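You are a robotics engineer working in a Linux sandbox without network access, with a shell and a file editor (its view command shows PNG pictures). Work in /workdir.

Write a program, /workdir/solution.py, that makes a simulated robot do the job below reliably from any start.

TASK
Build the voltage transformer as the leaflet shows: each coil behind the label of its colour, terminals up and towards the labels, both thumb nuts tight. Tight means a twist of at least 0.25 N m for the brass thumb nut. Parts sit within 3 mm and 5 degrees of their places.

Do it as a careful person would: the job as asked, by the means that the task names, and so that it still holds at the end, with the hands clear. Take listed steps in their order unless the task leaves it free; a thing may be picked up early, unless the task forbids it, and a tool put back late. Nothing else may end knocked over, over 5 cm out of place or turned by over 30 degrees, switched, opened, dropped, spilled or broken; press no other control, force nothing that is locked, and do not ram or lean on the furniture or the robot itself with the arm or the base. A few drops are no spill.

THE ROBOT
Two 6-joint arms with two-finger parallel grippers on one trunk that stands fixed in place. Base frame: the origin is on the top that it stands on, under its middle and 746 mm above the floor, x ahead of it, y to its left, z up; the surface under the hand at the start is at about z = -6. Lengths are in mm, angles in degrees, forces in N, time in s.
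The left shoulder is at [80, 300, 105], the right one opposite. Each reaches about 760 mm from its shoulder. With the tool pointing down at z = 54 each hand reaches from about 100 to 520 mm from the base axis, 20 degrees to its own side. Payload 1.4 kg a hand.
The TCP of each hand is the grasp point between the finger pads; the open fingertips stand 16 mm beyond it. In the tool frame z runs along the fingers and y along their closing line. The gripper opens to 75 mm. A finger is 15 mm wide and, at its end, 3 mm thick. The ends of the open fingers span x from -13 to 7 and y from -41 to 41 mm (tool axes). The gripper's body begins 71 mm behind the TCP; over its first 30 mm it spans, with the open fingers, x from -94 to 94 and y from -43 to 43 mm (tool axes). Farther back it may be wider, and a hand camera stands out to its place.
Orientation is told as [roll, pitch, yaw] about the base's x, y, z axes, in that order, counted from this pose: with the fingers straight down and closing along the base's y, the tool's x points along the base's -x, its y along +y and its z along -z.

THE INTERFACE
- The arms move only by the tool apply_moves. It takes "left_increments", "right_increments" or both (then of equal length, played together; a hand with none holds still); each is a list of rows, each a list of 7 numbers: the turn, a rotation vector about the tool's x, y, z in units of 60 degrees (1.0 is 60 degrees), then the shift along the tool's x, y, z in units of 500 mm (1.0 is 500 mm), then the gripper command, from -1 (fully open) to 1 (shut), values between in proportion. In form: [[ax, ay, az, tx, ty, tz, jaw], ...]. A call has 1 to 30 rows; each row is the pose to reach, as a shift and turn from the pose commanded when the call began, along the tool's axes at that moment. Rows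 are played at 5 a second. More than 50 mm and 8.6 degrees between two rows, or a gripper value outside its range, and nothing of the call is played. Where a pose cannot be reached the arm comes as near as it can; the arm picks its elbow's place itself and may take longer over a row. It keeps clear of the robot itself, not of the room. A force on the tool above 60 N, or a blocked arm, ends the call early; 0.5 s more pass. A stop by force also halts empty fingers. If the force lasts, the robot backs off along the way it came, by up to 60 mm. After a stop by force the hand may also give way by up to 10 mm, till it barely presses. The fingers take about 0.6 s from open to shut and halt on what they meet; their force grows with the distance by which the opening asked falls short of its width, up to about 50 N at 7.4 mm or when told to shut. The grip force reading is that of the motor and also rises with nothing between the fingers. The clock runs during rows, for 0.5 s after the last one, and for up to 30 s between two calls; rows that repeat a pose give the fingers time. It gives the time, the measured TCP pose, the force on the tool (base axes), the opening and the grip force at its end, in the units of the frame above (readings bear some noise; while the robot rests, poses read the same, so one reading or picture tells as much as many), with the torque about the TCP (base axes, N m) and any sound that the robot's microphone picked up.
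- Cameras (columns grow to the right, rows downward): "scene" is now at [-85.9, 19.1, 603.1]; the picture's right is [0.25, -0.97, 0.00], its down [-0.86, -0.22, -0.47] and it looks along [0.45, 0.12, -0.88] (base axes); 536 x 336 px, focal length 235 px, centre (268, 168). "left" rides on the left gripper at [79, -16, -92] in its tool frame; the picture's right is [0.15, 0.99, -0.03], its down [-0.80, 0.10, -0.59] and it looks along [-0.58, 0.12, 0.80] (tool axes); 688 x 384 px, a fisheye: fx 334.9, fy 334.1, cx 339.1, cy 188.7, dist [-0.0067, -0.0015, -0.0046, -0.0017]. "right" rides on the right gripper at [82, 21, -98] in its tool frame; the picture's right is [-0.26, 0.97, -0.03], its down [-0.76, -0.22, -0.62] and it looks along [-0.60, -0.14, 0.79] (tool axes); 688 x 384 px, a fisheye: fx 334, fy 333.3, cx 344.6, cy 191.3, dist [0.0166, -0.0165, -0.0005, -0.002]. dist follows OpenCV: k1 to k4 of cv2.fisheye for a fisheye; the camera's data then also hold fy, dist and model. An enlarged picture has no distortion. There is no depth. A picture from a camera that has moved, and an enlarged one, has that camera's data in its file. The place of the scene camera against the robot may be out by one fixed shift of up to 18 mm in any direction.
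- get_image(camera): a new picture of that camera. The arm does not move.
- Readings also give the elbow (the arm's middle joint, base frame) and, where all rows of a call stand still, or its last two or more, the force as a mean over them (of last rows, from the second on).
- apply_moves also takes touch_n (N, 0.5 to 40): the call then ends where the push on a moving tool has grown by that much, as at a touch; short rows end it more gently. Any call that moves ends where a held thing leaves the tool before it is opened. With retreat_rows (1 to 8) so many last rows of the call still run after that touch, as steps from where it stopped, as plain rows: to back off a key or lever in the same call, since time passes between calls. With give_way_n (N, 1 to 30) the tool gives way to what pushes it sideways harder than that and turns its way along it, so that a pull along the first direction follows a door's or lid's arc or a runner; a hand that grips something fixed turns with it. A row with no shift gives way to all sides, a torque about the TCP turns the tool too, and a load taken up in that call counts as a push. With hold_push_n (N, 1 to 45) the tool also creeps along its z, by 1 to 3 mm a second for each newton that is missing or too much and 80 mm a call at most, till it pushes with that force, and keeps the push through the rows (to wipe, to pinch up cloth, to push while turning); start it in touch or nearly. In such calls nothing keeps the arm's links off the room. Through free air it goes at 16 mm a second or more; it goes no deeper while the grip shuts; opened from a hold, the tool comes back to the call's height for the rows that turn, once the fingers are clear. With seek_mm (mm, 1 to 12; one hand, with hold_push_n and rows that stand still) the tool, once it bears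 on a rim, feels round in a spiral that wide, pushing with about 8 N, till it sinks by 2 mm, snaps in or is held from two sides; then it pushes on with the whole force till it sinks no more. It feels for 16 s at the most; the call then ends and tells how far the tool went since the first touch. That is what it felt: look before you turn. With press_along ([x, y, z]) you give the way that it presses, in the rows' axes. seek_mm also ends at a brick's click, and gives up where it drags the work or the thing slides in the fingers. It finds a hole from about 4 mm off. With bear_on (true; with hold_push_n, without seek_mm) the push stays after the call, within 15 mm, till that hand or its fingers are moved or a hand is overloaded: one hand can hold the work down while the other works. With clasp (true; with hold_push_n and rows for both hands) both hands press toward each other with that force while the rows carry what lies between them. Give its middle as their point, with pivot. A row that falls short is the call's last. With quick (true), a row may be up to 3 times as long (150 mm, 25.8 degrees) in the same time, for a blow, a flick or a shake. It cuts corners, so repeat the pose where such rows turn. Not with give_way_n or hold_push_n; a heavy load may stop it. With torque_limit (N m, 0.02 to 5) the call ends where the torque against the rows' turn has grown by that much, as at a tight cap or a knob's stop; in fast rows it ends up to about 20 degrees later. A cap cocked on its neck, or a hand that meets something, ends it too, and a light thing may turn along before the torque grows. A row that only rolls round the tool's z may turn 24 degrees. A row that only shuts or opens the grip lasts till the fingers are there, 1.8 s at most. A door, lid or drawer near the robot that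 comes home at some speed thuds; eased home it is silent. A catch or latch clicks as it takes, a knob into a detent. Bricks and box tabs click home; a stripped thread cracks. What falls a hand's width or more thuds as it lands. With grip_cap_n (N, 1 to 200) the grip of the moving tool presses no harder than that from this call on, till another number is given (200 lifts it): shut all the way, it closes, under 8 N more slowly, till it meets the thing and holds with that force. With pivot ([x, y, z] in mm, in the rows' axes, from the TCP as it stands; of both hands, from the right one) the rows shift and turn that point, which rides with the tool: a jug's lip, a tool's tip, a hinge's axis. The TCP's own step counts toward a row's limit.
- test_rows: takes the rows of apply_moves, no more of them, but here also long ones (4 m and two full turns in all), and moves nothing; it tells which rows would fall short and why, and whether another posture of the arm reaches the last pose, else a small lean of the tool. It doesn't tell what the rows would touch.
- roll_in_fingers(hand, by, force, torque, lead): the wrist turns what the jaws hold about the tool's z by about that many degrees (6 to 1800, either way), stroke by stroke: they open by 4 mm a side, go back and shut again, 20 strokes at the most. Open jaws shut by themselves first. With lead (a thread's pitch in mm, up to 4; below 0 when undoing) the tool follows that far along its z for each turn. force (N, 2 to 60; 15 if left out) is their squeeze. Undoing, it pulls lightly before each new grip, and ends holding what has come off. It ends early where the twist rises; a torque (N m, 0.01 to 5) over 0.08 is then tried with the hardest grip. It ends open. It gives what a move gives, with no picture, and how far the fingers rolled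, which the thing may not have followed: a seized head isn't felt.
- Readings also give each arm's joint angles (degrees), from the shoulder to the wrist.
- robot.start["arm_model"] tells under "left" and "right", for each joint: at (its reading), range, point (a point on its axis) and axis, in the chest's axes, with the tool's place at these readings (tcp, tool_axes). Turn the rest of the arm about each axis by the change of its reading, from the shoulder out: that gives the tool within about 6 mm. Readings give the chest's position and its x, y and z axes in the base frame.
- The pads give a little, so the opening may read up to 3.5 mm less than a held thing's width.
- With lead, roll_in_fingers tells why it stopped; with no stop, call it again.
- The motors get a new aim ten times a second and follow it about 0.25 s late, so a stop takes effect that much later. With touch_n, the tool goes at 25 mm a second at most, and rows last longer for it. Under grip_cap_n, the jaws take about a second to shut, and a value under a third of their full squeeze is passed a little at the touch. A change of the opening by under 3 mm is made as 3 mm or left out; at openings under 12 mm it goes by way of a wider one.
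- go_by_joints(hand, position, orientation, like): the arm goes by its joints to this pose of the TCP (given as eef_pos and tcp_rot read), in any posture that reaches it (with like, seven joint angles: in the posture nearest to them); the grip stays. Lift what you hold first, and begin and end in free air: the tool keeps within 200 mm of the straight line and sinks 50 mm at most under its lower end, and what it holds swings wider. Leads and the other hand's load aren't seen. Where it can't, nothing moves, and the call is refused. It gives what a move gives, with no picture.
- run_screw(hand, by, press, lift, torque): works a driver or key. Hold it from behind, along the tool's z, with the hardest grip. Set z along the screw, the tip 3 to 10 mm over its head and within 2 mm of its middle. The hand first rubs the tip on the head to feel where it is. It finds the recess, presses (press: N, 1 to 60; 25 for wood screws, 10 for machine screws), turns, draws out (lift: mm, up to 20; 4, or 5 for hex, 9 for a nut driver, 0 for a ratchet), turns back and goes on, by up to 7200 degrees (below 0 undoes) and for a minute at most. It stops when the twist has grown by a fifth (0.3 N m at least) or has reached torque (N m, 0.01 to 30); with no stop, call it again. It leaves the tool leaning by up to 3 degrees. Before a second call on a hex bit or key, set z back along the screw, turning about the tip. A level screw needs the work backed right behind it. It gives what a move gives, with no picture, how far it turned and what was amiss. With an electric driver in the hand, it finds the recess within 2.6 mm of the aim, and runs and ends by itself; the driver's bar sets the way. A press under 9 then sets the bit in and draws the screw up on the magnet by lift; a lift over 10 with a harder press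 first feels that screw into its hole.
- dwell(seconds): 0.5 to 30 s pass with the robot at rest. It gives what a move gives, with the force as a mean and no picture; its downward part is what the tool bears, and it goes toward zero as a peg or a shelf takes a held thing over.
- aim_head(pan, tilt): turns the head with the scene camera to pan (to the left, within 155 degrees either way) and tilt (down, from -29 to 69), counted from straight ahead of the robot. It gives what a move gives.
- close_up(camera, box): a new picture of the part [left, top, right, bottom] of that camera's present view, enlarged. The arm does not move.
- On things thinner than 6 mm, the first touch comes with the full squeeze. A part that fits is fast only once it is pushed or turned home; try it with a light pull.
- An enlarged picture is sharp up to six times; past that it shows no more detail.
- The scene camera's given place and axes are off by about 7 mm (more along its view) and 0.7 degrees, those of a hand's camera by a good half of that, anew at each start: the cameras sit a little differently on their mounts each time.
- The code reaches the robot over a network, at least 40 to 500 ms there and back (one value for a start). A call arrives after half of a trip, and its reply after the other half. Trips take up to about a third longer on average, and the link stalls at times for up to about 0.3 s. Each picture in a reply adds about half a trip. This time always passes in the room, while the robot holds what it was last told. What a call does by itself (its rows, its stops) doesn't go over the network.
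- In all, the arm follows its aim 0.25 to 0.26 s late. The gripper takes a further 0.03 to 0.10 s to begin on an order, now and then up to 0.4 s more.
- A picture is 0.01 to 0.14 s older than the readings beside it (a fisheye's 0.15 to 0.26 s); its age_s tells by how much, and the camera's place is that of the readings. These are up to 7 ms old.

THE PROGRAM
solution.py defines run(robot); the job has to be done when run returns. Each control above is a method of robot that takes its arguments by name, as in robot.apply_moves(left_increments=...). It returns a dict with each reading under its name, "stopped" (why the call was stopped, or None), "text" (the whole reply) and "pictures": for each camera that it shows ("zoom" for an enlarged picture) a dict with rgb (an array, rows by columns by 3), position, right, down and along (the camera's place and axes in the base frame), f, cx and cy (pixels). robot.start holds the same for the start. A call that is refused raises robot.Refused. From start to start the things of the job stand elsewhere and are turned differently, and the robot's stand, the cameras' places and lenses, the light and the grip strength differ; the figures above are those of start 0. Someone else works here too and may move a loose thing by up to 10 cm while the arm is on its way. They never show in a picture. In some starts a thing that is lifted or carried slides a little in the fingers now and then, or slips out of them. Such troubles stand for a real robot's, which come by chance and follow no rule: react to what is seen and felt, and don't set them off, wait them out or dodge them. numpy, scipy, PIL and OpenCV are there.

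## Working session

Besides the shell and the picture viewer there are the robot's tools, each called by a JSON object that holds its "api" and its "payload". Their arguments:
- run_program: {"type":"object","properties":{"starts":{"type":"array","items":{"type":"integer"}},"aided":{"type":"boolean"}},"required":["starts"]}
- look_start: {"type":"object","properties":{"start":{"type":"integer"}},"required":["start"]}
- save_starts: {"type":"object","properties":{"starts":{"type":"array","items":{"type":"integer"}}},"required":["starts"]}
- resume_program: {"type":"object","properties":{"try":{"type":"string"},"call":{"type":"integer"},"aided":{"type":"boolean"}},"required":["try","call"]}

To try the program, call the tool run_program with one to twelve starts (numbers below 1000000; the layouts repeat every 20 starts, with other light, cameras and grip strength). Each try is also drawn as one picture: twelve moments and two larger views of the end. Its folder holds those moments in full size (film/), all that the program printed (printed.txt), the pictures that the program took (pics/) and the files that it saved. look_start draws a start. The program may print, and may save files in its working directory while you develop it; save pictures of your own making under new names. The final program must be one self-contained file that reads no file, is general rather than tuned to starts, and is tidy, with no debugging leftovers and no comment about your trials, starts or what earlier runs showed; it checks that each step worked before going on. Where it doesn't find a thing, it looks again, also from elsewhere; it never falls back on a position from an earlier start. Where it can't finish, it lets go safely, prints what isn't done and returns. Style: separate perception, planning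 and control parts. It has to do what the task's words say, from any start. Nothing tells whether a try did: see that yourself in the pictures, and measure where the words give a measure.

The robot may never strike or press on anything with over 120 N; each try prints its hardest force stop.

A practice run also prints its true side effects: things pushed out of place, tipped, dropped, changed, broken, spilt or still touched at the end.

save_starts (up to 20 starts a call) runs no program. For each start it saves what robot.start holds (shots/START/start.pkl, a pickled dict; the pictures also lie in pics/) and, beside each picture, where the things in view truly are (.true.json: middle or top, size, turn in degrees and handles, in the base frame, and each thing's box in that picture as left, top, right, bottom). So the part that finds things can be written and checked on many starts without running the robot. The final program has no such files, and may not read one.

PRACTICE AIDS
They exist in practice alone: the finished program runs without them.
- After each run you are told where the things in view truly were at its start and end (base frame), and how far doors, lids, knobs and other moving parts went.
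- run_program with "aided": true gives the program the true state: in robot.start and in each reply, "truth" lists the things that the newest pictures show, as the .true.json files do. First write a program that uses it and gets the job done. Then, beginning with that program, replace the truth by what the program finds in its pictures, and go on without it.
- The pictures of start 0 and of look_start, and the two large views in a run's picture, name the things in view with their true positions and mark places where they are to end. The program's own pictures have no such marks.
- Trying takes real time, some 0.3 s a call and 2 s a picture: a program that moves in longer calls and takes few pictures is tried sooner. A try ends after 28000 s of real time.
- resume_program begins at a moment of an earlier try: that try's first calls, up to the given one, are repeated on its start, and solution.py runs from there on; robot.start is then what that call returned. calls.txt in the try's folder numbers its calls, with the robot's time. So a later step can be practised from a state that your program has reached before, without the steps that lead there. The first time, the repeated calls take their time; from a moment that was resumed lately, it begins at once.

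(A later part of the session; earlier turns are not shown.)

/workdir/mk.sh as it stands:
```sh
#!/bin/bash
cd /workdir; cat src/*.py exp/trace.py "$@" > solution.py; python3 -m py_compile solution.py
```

{"api": "run_program", "payload": {"starts": [37,1003,2005,3009,4010,5012,6013,7014,8016,9019]}}

```text
start 37: the program ran to its end; ended at 1198 s after 796 calls; force stops 0; side effects: none; picture: runs/043_start37/film.png
truly, at the start (base frame, mm): transformer core middle [270.0, -309.0, 72.0], turned 154.0 degrees; pressboard collar middle [94.0, -150.0, 1.0], turned -96.0 degrees; red coil middle [457.0, -279.0, 28.0], turned -11.0 degrees; pressboard collar middle [429.0, -486.0, 1.0], turned 42.0 degrees; blue coil middle [257.0, -107.0, 28.0], turned -67.0 degrees; iron yoke middle [405.0, -111.0, 10.0], turned 118.0 degrees; clamp bar middle [562.0, -438.0, 1.0], turned -25.0 degrees; brass thumb nut middle [171.0, -1.0, 3.0], turned -135.0 degrees; brass thumb nut middle [606.0, -368.0, 3.0], turned 77.0 degrees; transformer leaflet middle [504.0, -5.0, 129.0], turned -47.0 degrees
truly, at the end (base frame, mm): transformer core middle [270.0, -309.0, 72.0], turned 154.0 degrees; pressboard collar middle [302.0, -324.0, 40.0], turned 154.0 degrees; red coil middle [301.0, -324.0, 76.0], turned 154.0 degrees; pressboard collar middle [239.0, -293.0, 40.0], turned -25.0 degrees; blue coil middle [239.0, -293.0, 76.0], turned 154.0 degrees; iron yoke middle [270.0, -309.0, 112.0], turned -26.0 degrees; clamp bar middle [270.0, -308.0, 129.0], turned -26.0 degrees; brass thumb nut middle [301.0, -324.0, 140.0], turned 145.0 degrees; brass thumb nut middle [239.0, -293.0, 140.0], turned 28.0 degrees
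Setback in fitting the collar: the collar slipped out of the fingers
A thumb nut is tight at about 0.49 N m.
A thumb nut is tight at about 0.48 N m.
The transformer is built.

start 1003: the program ran to its end; ended at 1119 s after 748 calls; force stops 0; side effects: none; picture: runs/043_start1003/film.png
truly, at the start (base frame, mm): transformer core middle [296.0, -214.0, 75.0], turned -49.0 degrees; pressboard collar middle [154.0, 54.0, 4.0], turned 117.0 degrees; red coil middle [534.0, -231.0, 31.0], turned 8.0 degrees; pressboard collar middle [253.0, -337.0, 4.0], turned -157.0 degrees; blue coil middle [240.0, -24.0, 31.0], turned -17.0 degrees; iron yoke middle [436.0, -131.0, 13.0], turned -9.0 degrees; clamp bar middle [427.0, -397.0, 4.0], turned 129.0 degrees; brass thumb nut middle [75.0, -87.0, 6.0], turned -101.0 degrees; brass thumb nut middle [585.0, -396.0, 6.0], turned 55.0 degrees; transformer leaflet middle [526.0, -7.0, 132.0], turned -39.0 degrees
truly, at the end (base frame, mm): transformer core middle [296.0, -214.0, 75.0], turned -49.0 degrees; pressboard collar middle [319.0, -239.0, 43.0], turned 41.0 degrees; red coil middle [273.0, -187.0, 79.0], turned -49.0 degrees; pressboard collar middle [273.0, -187.0, 43.0], turned 41.0 degrees; blue coil middle [319.0, -240.0, 79.0], turned -49.0 degrees; iron yoke middle [296.0, -214.0, 115.0], turned -49.0 degrees; clamp bar middle [296.0, -213.0, 132.0], turned 131.0 degrees; brass thumb nut middle [319.0, -240.0, 143.0], turned 127.0 degrees; brass thumb nut middle [273.0, -187.0, 143.0], turned 85.0 degrees
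Setback in fitting the collar: the collar isn't where it was
A thumb nut is tight at about 0.50 N m.
A thumb nut is tight at about 0.52 N m.
The transformer is built.

start 2005: the program ran to its end; ended at 1269 s after 766 calls; force stops 0; side effects: none; picture: runs/043_start2005/film.png
truly, at the start (base frame, mm): transformer core middle [426.0, -184.0, 69.0], turned -33.0 degrees; pressboard collar middle [111.0, -134.0, -1.0], turned -74.0 degrees; red coil middle [571.0, -283.0, 25.0], turned 175.0 degrees; pressboard collar middle [256.0, -331.0, -1.0], turned -64.0 degrees; blue coil middle [308.0, -5.0, 25.0], turned -19.0 degrees; iron yoke middle [226.0, 70.0, 7.0], turned 60.0 degrees; clamp bar middle [505.0, -400.0, -1.0], turned 19.0 degrees; brass thumb nut middle [119.0, 72.0, 1.0], turned 178.0 degrees; brass thumb nut middle [776.0, -347.0, 1.0], turned 61.0 degrees; transformer leaflet middle [561.0, 14.0, 127.0], turned -33.0 degrees
truly, at the end (base frame, mm): transformer core middle [425.0, -184.0, 69.0], turned -33.0 degrees; pressboard collar middle [455.0, -203.0, 38.0], turned -32.0 degrees; red coil middle [397.0, -165.0, 73.0], turned -33.0 degrees; pressboard collar middle [396.0, -164.0, 38.0], turned -33.0 degrees; blue coil middle [455.0, -203.0, 73.0], turned -33.0 degrees; iron yoke middle [425.0, -183.0, 109.0], turned -33.0 degrees; clamp bar middle [426.0, -183.0, 127.0], turned -33.0 degrees; brass thumb nut middle [455.0, -203.0, 138.0], turned 64.0 degrees; brass thumb nut middle [396.0, -164.0, 138.0], turned 121.0 degrees
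A thumb nut is tight at about 0.47 N m.
A thumb nut is tight at about 0.48 N m.
The transformer is built.

start 3009: the program ran to its end; ended at 1243 s after 704 calls; force stops 0; side effects: none; picture: runs/043_start3009/film.png
truly, at the start (base frame, mm): transformer core middle [385.0, -202.0, 71.0], turned -39.0 degrees; pressboard collar middle [454.0, -112.0, 0.0], turned 91.0 degrees; red coil middle [174.0, -83.0, 27.0], turned 8.0 degrees; pressboard collar middle [282.0, -447.0, 0.0], turned -103.0 degrees; blue coil middle [491.0, -319.0, 27.0], turned -11.0 degrees; iron yoke middle [227.0, -278.0, 9.0], turned 12.0 degrees; clamp bar middle [686.0, -213.0, 0.0], turned -134.0 degrees; brass thumb nut middle [247.0, 51.0, 2.0], turned -40.0 degrees; brass thumb nut middle [579.0, -155.0, 2.0], turned 8.0 degrees; transformer leaflet middle [530.0, 54.0, 128.0], turned -39.0 degrees
truly, at the end (base frame, mm): transformer core middle [385.0, -202.0, 71.0], turned -39.0 degrees; pressboard collar middle [413.0, -224.0, 39.0], turned 141.0 degrees; red coil middle [358.0, -181.0, 75.0], turned -39.0 degrees; pressboard collar middle [357.0, -180.0, 39.0], turned -38.0 degrees; blue coil middle [413.0, -224.0, 75.0], turned -38.0 degrees; iron yoke middle [386.0, -202.0, 111.0], turned 141.0 degrees; clamp bar middle [385.0, -201.0, 128.0], turned 141.0 degrees; brass thumb nut middle [412.0, -224.0, 139.0], turned -129.0 degrees; brass thumb nut middle [358.0, -180.0, 139.0], turned -60.0 degrees
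A thumb nut is tight at about 0.50 N m.
A thumb nut is tight at about 0.46 N m.
The transformer is built.

start 4010: the program ran to its end; ended at 1141 s after 739 calls; force stops 0; side effects: none; picture: runs/043_start4010/film.png
truly, at the start (base frame, mm): transformer core middle [284.0, -348.0, 71.0], turned -57.0 degrees; pressboard collar middle [197.0, 86.0, 0.0], turned 91.0 degrees; red coil middle [539.0, -296.0, 27.0], turned 131.0 degrees; pressboard collar middle [478.0, -235.0, 0.0], turned 145.0 degrees; blue coil middle [398.0, -169.0, 27.0], turned 99.0 degrees; iron yoke middle [191.0, -114.0, 9.0], turned -58.0 degrees; clamp bar middle [487.0, -469.0, 0.0], turned 27.0 degrees; brass thumb nut middle [261.0, 23.0, 2.0], turned -82.0 degrees; brass thumb nut middle [695.0, -355.0, 2.0], turned -1.0 degrees; transformer leaflet middle [605.0, -6.0, 128.0], turned -47.0 degrees
truly, at the end (base frame, mm): transformer core middle [284.0, -348.0, 71.0], turned -57.0 degrees; pressboard collar middle [265.0, -318.0, 39.0], turned 34.0 degrees; red coil middle [266.0, -319.0, 75.0], turned -57.0 degrees; pressboard collar middle [303.0, -377.0, 39.0], turned 122.0 degrees; blue coil middle [304.0, -377.0, 75.0], turned -57.0 degrees; iron yoke middle [284.0, -348.0, 111.0], turned 123.0 degrees; clamp bar middle [284.0, -349.0, 128.0], turned -57.0 degrees; brass thumb nut middle [303.0, -377.0, 139.0], turned 170.0 degrees; brass thumb nut middle [265.0, -318.0, 139.0], turned -35.0 degrees
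A thumb nut is tight at about 0.54 N m.
Setback in fitting the thumb nut: the thumb nut isn't where it was
A thumb nut is tight at about 0.52 N m.
The transformer is built.

start 5012: the program ran to its end; ended at 2168 s after 1267 calls; force stops 0; side effects: none; picture: runs/043_start5012/film.png
truly, at the start (base frame, mm): transformer core middle [627.0, 12.0, 71.0], turned -18.0 degrees; pressboard collar middle [632.0, -183.0, 1.0], turned 112.0 degrees; red coil middle [273.0, -37.0, 27.0], turned -179.0 degrees; pressboard collar middle [147.0, -161.0, 1.0], turned 133.0 degrees; blue coil middle [458.0, -228.0, 27.0], turned 140.0 degrees; iron yoke middle [655.0, -331.0, 9.0], turned 148.0 degrees; clamp bar middle [344.0, -150.0, 1.0], turned 72.0 degrees; brass thumb nut middle [760.0, -167.0, 3.0], turned -92.0 degrees; brass thumb nut middle [91.0, 32.0, 3.0], turned -90.0 degrees; transformer leaflet middle [368.0, -410.0, 129.0], turned 169.0 degrees
truly, at the end (base frame, mm): transformer core middle [472.0, 44.0, 71.0], turned -30.0 degrees; pressboard collar middle [502.0, 27.0, 40.0], turned 150.0 degrees; red coil middle [442.0, 61.0, 75.0], turned -30.0 degrees; pressboard collar middle [442.0, 61.0, 40.0], turned 150.0 degrees; blue coil middle [502.0, 26.0, 75.0], turned -29.0 degrees; iron yoke middle [472.0, 43.0, 111.0], turned -30.0 degrees; clamp bar middle [471.0, 44.0, 129.0], turned 150.0 degrees; brass thumb nut middle [502.0, 27.0, 140.0], turned -85.0 degrees; brass thumb nut middle [441.0, 61.0, 140.0], turned 51.0 degrees; transformer leaflet middle [368.0, -410.0, 129.0], turned 169.0 degrees
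Setback in fitting the blue coil: the left camera can't see the core
Setback in fitting the blue coil: the left camera can't see the core
Setback in fitting the blue coil: the left camera can't see the core
Setback in fitting the blue coil: the left camera can't see the core
Setback in fitting the blue coil: the left camera can't see the core
Setback in fitting the blue coil: the left camera can't see the core
Setback in fitting the blue coil: the left camera can't see the core
Setback in fitting the blue coil: the left camera can't see the core
A thumb nut is tight at about 0.48 N m.
A thumb nut is tight at about 0.51 N m.
The transformer is built.

start 6013: the program ran to its end; ended at 741 s after 626 calls; force stops 0; side effects: none; picture: runs/043_start6013/film.png
truly, at the start (base frame, mm): transformer core middle [341.0, 34.0, 72.0], turned -149.0 degrees; pressboard collar middle [276.0, 171.0, 1.0], turned -164.0 degrees; red coil middle [406.0, 237.0, 28.0], turned -120.0 degrees; pressboard collar middle [133.0, 83.0, 1.0], turned -58.0 degrees; blue coil middle [258.0, -107.0, 28.0], turned 19.0 degrees; iron yoke middle [655.0, 255.0, 10.0], turned 45.0 degrees; clamp bar middle [96.0, -100.0, 1.0], turned -50.0 degrees; brass thumb nut middle [208.0, -148.0, 3.0], turned 55.0 degrees; transformer leaflet middle [519.0, -98.0, 129.0], turned -120.0 degrees
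truly, at the end (base frame, mm): transformer core middle [341.0, 34.0, 72.0], turned -149.0 degrees; pressboard collar middle [371.0, 51.0, 40.0], turned -150.0 degrees; red coil middle [372.0, 51.0, 76.0], turned -149.0 degrees; blue coil middle [311.0, 16.0, 76.0], turned -149.0 degrees; iron yoke middle [638.0, 270.0, 11.0], turned 46.0 degrees; clamp bar middle [96.0, -100.0, 1.0], turned -50.0 degrees; brass thumb nut middle [536.0, 439.0, 3.0], turned -54.0 degrees; brass thumb nut middle [208.0, -148.0, 3.0], turned 55.0 degrees; transformer leaflet middle [519.0, -98.0, 129.0], turned -120.0 degrees
Setback in fitting the collar: the collar isn't where it was
Setback in fitting the yoke: the yoke isn't where it was
Setback in fitting the yoke: the yoke isn't where it was
Setback in fitting the yoke: the fingers missed their hold
Setback in fitting the yoke: the fingers missed their hold
Setback in fitting the yoke: the fingers missed their hold
Setback in fitting the yoke: the fingers missed their hold
Setback in fitting the yoke: the fingers missed their hold
Setback in fitting the yoke: the fingers missed their hold
Setback in fitting the yoke: the fingers missed their hold
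Setback in fitting the yoke: the fingers missed their hold
Setback in fitting the yoke: the fingers missed their hold
Setback in fitting the yoke: the fingers missed their hold
Stopped: fitting the yoke failed. Not fitted: thumb nut, thumb nut, clamp bar, yoke.

start 7014: the program ran to its end; ended at 1263 s after 714 calls; force stops 0; side effects: none; picture: runs/043_start7014/film.png
truly, at the start (base frame, mm): transformer core middle [381.0, 43.0, 70.0], turned -154.0 degrees; pressboard collar middle [564.0, 173.0, 0.0], turned 26.0 degrees; red coil middle [175.0, 51.0, 26.0], turned -112.0 degrees; pressboard collar middle [245.0, -69.0, 0.0], turned -20.0 degrees; blue coil middle [454.0, 296.0, 26.0], turned -5.0 degrees; iron yoke middle [201.0, 271.0, 8.0], turned -61.0 degrees; clamp bar middle [86.0, -163.0, 0.0], turned -35.0 degrees; brass thumb nut middle [608.0, 405.0, 2.0], turned 13.0 degrees; brass thumb nut middle [94.0, -54.0, 2.0], turned -68.0 degrees; transformer leaflet middle [534.0, -83.0, 128.0], turned -133.0 degrees
truly, at the end (base frame, mm): transformer core middle [381.0, 43.0, 70.0], turned -154.0 degrees; pressboard collar middle [413.0, 58.0, 39.0], turned -64.0 degrees; red coil middle [413.0, 58.0, 74.0], turned -154.0 degrees; pressboard collar middle [350.0, 28.0, 39.0], turned 26.0 degrees; blue coil middle [351.0, 27.0, 74.0], turned -154.0 degrees; iron yoke middle [382.0, 43.0, 110.0], turned -154.0 degrees; clamp bar middle [381.0, 43.0, 127.0], turned -153.0 degrees; brass thumb nut middle [350.0, 27.0, 138.0], turned -77.0 degrees; brass thumb nut middle [413.0, 58.0, 138.0], turned -19.0 degrees; transformer leaflet middle [534.0, -83.0, 128.0], turned -133.0 degrees
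A thumb nut is tight at about 0.47 N m.
A thumb nut is tight at about 0.49 N m.
The transformer is built.

start 8016: the program ran to its end; ended at 1428 s after 837 calls; force stops 0; side effects: none; picture: runs/043_start8016/film.png
truly, at the start (base frame, mm): transformer core middle [398.0, 171.0, 65.0], turned -77.0 degrees; pressboard collar middle [253.0, 10.0, -5.0], turned 4.0 degrees; red coil middle [604.0, 186.0, 21.0], turned -30.0 degrees; pressboard collar middle [368.0, 3.0, -5.0], turned 111.0 degrees; blue coil middle [189.0, 165.0, 21.0], turned -116.0 degrees; iron yoke middle [-6.0, 158.0, 3.0], turned -30.0 degrees; clamp bar middle [448.0, -28.0, -5.0], turned -127.0 degrees; brass thumb nut middle [37.0, 75.0, -3.0], turned 6.0 degrees; brass thumb nut middle [778.0, 289.0, -3.0], turned 28.0 degrees; transformer leaflet middle [356.0, 406.0, 123.0], turned 13.0 degrees
truly, at the end (base frame, mm): transformer core middle [398.0, 171.0, 65.0], turned -78.0 degrees; pressboard collar middle [390.0, 205.0, 34.0], turned -77.0 degrees; red coil middle [390.0, 205.0, 69.0], turned -78.0 degrees; pressboard collar middle [405.0, 137.0, 34.0], turned 102.0 degrees; blue coil middle [405.0, 137.0, 69.0], turned -77.0 degrees; iron yoke middle [398.0, 170.0, 105.0], turned -77.0 degrees; clamp bar middle [397.0, 171.0, 123.0], turned -78.0 degrees; brass thumb nut middle [405.0, 137.0, 134.0], turned 103.0 degrees; brass thumb nut middle [390.0, 205.0, 134.0], turned -23.0 degrees; transformer leaflet middle [356.0, 406.0, 123.0], turned 13.0 degrees
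Setback in fitting the yoke: the fingers missed their hold
Setback in fitting the thumb nut: the arm has no clear path
Setback in fitting the thumb nut: the arm has no clear path
A thumb nut is tight at about 0.49 N m.
A thumb nut is tight at about 0.54 N m.
The transformer is built.

start 9019: the program ran to its end; ended at 1250 s after 723 calls; force stops 0; side effects: none; picture: runs/043_start9019/film.png
truly, at the start (base frame, mm): transformer core middle [210.0, 196.0, 65.0], turned -139.0 degrees; pressboard collar middle [461.0, 414.0, -5.0], turned -165.0 degrees; red coil middle [433.0, 105.0, 21.0], turned 180.0 degrees; pressboard collar middle [303.0, 28.0, -5.0], turned 148.0 degrees; blue coil middle [520.0, 240.0, 21.0], turned -152.0 degrees; iron yoke middle [354.0, 433.0, 3.0], turned -47.0 degrees; clamp bar middle [461.0, -3.0, -5.0], turned 6.0 degrees; brass thumb nut middle [224.0, -134.0, -3.0], turned -25.0 degrees; transformer leaflet middle [652.0, 106.0, 123.0], turned -100.0 degrees
truly, at the end (base frame, mm): transformer core middle [210.0, 196.0, 65.0], turned -139.0 degrees; pressboard collar middle [237.0, 219.0, 34.0], turned 131.0 degrees; red coil middle [236.0, 219.0, 69.0], turned -139.0 degrees; pressboard collar middle [183.0, 173.0, 34.0], turned 132.0 degrees; blue coil middle [183.0, 173.0, 69.0], turned -139.0 degrees; iron yoke middle [210.0, 197.0, 105.0], turned -139.0 degrees; clamp bar middle [210.0, 196.0, 123.0], turned 41.0 degrees; brass thumb nut middle [184.0, 173.0, 134.0], turned -3.0 degrees; brass thumb nut middle [236.0, 219.0, 134.0], turned -16.0 degrees
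A thumb nut is tight at about 0.52 N m.
A thumb nut is tight at about 0.51 N m.
The transformer is built.
```

```bash
cd /workdir && cp solution.py exp/solution_043.py && cp -r src exp/src_043 && ls runs/043_start6013/film | tr '\n' ' '; python3 - <<'E'
import cv2,numpy as np,glob
ims=[]
for s in (37,1003,2005,3009,4010,5012,7014,8016,9019):
    im=cv2.imread(f'/workdir/runs/043_start{s}/film.png')[400:600,960:1280]
    im=cv2.resize(im,None,fx=1.5,fy=1.5,interpolation=cv2.INTER_CUBIC);cv2.putText(im,str(s),(70,20),0,.7,(0,255,255),2);ims.append(im)
cv2.imwrite('/tmp/m.png',np.vstack([np.hstack(ims[i:i+3]) for i in (0,3,6)]))
E
```

```text
00_0s.png 01_22s.png 02_55s.png 03_93s.png 04_141s.png 05_201s.png 06_314s.png 07_406s.png 08_449s.png 09_479s.png 10_597s.png 11_741s.png 
```

View /tmp/m.png

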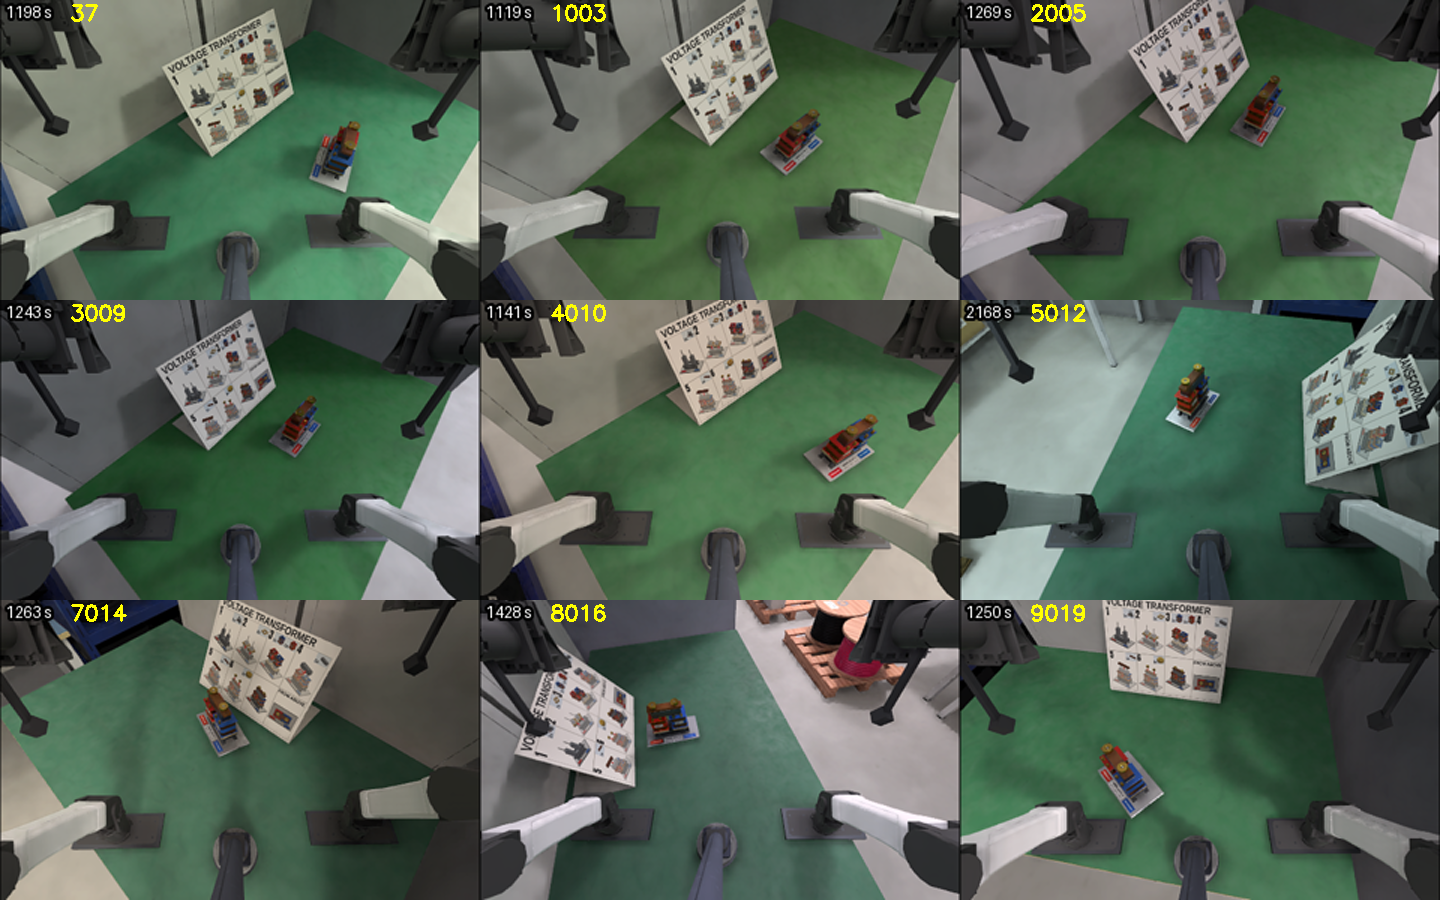

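View /workdir/runs/043_start6013/film.png

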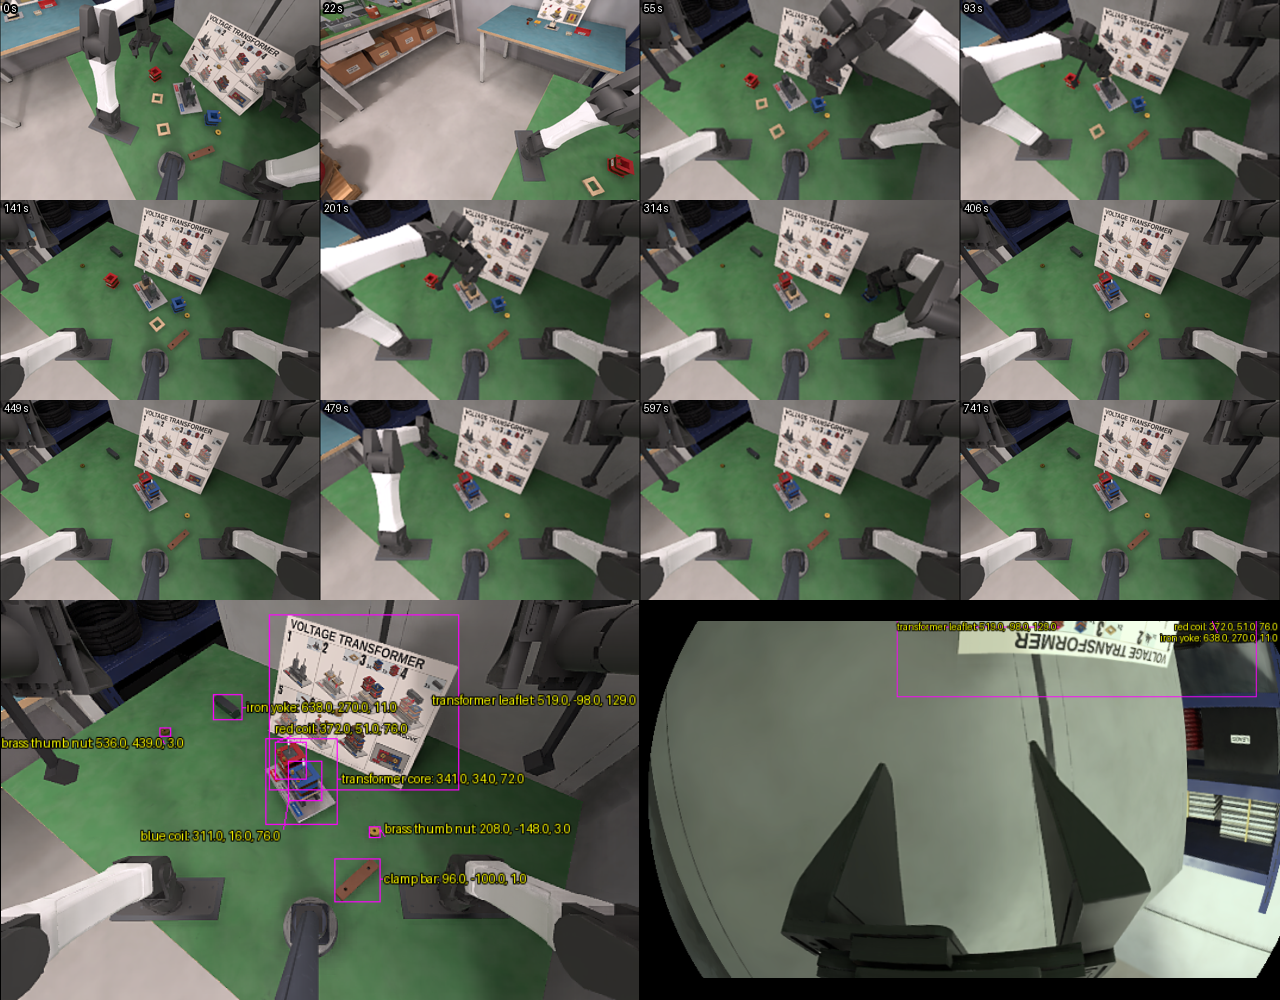

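```bash
cd /workdir && ls runs/043_start6013; grep -n "" runs/043_start6013/calls.txt | awk -F: '$1>=325 && $1<=336' | cut -c1-200; grep -c . runs/043_start6013/calls.txt; grep -n "grip_cap" runs/043_start6013/calls.txt | cut -c1-200 | tail -13
```

```text
calls.txt
film
film.png
pics
printed.txt
solution.py
325:325 343.8 s apply_moves
326:326 343.9 s close_up
327:327 346.0 s apply_moves
328:328 346.1 s close_up
329:329 348.1 s apply_moves
330:330 348.1 s close_up
331:331 350.1 s apply_moves
332:332 350.2 s close_up
333:333 352.4 s apply_moves
334:334 352.5 s close_up
335:335 354.6 s apply_moves
336:336 354.6 s close_up
626
```

```bash
cd /workdir && ./mk.sh
```

```text
(no output)
```

{"api": "run_program", "payload": {"starts": [6013,5012,8016], "aided": true}}

```text
start 6013: the program ran to its end; ended at 1362 s after 909 calls; force stops 0; side effects: none; picture: runs/044_start6013/film.png
truly, at the start (base frame, mm): transformer core middle [341.0, 34.0, 72.0], turned -149.0 degrees; pressboard collar middle [276.0, 171.0, 1.0], turned -164.0 degrees; red coil middle [406.0, 237.0, 28.0], turned -120.0 degrees; pressboard collar middle [133.0, 83.0, 1.0], turned -58.0 degrees; blue coil middle [258.0, -107.0, 28.0], turned 19.0 degrees; iron yoke middle [655.0, 255.0, 10.0], turned 45.0 degrees; clamp bar middle [96.0, -100.0, 1.0], turned -50.0 degrees; brass thumb nut middle [208.0, -148.0, 3.0], turned 55.0 degrees; transformer leaflet middle [519.0, -98.0, 129.0], turned -120.0 degrees
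truly, at the end (base frame, mm): transformer core middle [341.0, 34.0, 72.0], turned -149.0 degrees; pressboard collar middle [371.0, 51.0, 40.0], turned -149.0 degrees; red coil middle [371.0, 52.0, 76.0], turned -150.0 degrees; pressboard collar middle [310.0, 16.0, 40.0], turned -149.0 degrees; blue coil middle [311.0, 16.0, 76.0], turned -149.0 degrees; iron yoke middle [341.0, 34.0, 112.0], turned -149.0 degrees; clamp bar middle [341.0, 34.0, 129.0], turned -149.0 degrees; brass thumb nut middle [311.0, 16.0, 140.0], turned -152.0 degrees; brass thumb nut middle [371.0, 52.0, 140.0], turned 43.0 degrees; transformer leaflet middle [519.0, -98.0, 129.0], turned -120.0 degrees
                                                                                                                                                                                                                                                                                                                                                                                                                                                                                                                                                                                                                                                                                                                                                                                                                                                                                                                                                                                                                                                                                                                                                                                                                                                                                                                                                                                                                                                                                                                                                                                                                                                                                                                                                                           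                                                                                                                                                                                                                                                                                                                                                                                                                                                                                                                                                                                                                                                                                                                                                                                                                       .

start 5012: the program ran to its end; ended at 1897 s after 1074 calls; force stops 0; side effects: none; picture: runs/044_start5012/film.png
truly, at the start (base frame, mm): transformer core middle [627.0, 12.0, 71.0], turned -18.0 degrees; pressboard collar middle [632.0, -183.0, 1.0], turned 112.0 degrees; red coil middle [273.0, -37.0, 27.0], turned -179.0 degrees; pressboard collar middle [147.0, -161.0, 1.0], turned 133.0 degrees; blue coil middle [458.0, -228.0, 27.0], turned 140.0 degrees; iron yoke middle [655.0, -331.0, 9.0], turned 148.0 degrees; clamp bar middle [344.0, -150.0, 1.0], turned 72.0 degrees; brass thumb nut middle [760.0, -167.0, 3.0], turned -92.0 degrees; brass thumb nut middle [91.0, 32.0, 3.0], turned -90.0 degrees; transformer leaflet middle [368.0, -410.0, 129.0], turned 169.0 degrees
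truly, at the end (base frame, mm): transformer core middle [472.0, 44.0, 71.0], turned -30.0 degrees; pressboard collar middle [503.0, 27.0, 40.0], turned 149.0 degrees; red coil middle [442.0, 61.0, 75.0], turned -30.0 degrees; pressboard collar middle [442.0, 62.0, 40.0], turned 150.0 degrees; blue coil middle [503.0, 26.0, 75.0], turned -30.0 degrees; iron yoke middle [473.0, 44.0, 111.0], turned 150.0 degrees; clamp bar middle [472.0, 44.0, 129.0], turned 150.0 degrees; brass thumb nut middle [502.0, 26.0, 140.0], turned -90.0 degrees; brass thumb nut middle [442.0, 61.0, 140.0], turned 7.0 degrees; transformer leaflet middle [368.0, -410.0, 129.0], turned 169.0 degrees
                                                                                                                                                                                                                                                                                                                                                                                                                                                                                                                                                                                                                                                                                                                                                                                                                                                                                                                                                                                                                                                                                                                                                                                                                                                                                                                                                                                                                                                                                                                                                                                                                                                                                                                                                                                    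                                                                                                                                                                                                                                                                                                                                                                                                                                                                                                                                                                                                                                                                                                                                                                                                              .

start 8016: the program ran to its end; ended at 1489 s after 875 calls; force stops 0; side effects: none; picture: runs/044_start8016/film.png
truly, at the start (base frame, mm): transformer core middle [398.0, 171.0, 65.0], turned -77.0 degrees; pressboard collar middle [253.0, 10.0, -5.0], turned 4.0 degrees; red coil middle [604.0, 186.0, 21.0], turned -30.0 degrees; pressboard collar middle [368.0, 3.0, -5.0], turned 111.0 degrees; blue coil middle [189.0, 165.0, 21.0], turned -116.0 degrees; iron yoke middle [-6.0, 158.0, 3.0], turned -30.0 degrees; clamp bar middle [448.0, -28.0, -5.0], turned -127.0 degrees; brass thumb nut middle [37.0, 75.0, -3.0], turned 6.0 degrees; brass thumb nut middle [778.0, 289.0, -3.0], turned 28.0 degrees; transformer leaflet middle [356.0, 406.0, 123.0], turned 13.0 degrees
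truly, at the end (base frame, mm): transformer core middle [398.0, 171.0, 65.0], turned -78.0 degrees; pressboard collar middle [390.0, 206.0, 34.0], turned -78.0 degrees; red coil middle [391.0, 206.0, 69.0], turned -78.0 degrees; pressboard collar middle [406.0, 137.0, 34.0], turned 103.0 degrees; blue coil middle [406.0, 137.0, 69.0], turned -77.0 degrees; iron yoke middle [398.0, 171.0, 105.0], turned -78.0 degrees; clamp bar middle [398.0, 171.0, 123.0], turned -78.0 degrees; brass thumb nut middle [390.0, 205.0, 134.0], turned 106.0 degrees; brass thumb nut middle [406.0, 137.0, 134.0], turned -11.0 degrees; transformer leaflet middle [356.0, 406.0, 123.0], turned 13.0 degrees
                                                                                                                                                                                                                                                                                                                                                                                                                                                                                                                                                                                                                                                                                                                                                                                                                                                                                                                                                                                                                                                                                                                                                                                                                                                                                                                                                                                                                                                                                                                                                                                                                                                                                                                                                                           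                                                                                                                                                                                                                                                                                                                                                                                                                                                                                                                                                                                                                                                                                                                                                                                                                       .
```

```bash
cd /workdir && ls && ls runs | tail -20 && diff -r src exp/src_043 && echo same; cat final.sh mk.sh exp/log.sh; wc -l src/*.py
```

```text
__pycache__
exp
final.sh
mk.sh
mont.py
pics
runs
shots
solution.py
src
start0
041_start4
041_start7
042_start20
042_start21
042_start26
042_start38
042_start6
043_start1003
043_start2005
043_start3009
043_start37
043_start4010
043_start5012
043_start6013
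043_start7014
043_start8016
043_start9019
044_start5012
044_start6013
044_start8016
same
#!/bin/bash
cd /workdir; cat src/*.py | grep -vE '^\s*(if short: )?(trace|checkpoint)\(' > solution.py; python3 -m py_compile solution.py
#!/bin/bash
cd /workdir; cat src/*.py exp/trace.py "$@" > solution.py; python3 -m py_compile solution.py
grep -E "$2" /workdir/runs/$1/printed.txt | sed "s/  */ /g; s/\[ /[/g; s/array//g" | cut -c1-${3:-150} | head -${4:-40}
   274 src/a_geometry.py
   149 src/b_parts.py
   112 src/c_arm.py
   209 src/d_vision.py
   264 src/e_world.py
   342 src/f_eyes.py
   491 src/g_plan.py
   232 src/h_control.py
   449 src/i_job.py
  2522 total
```

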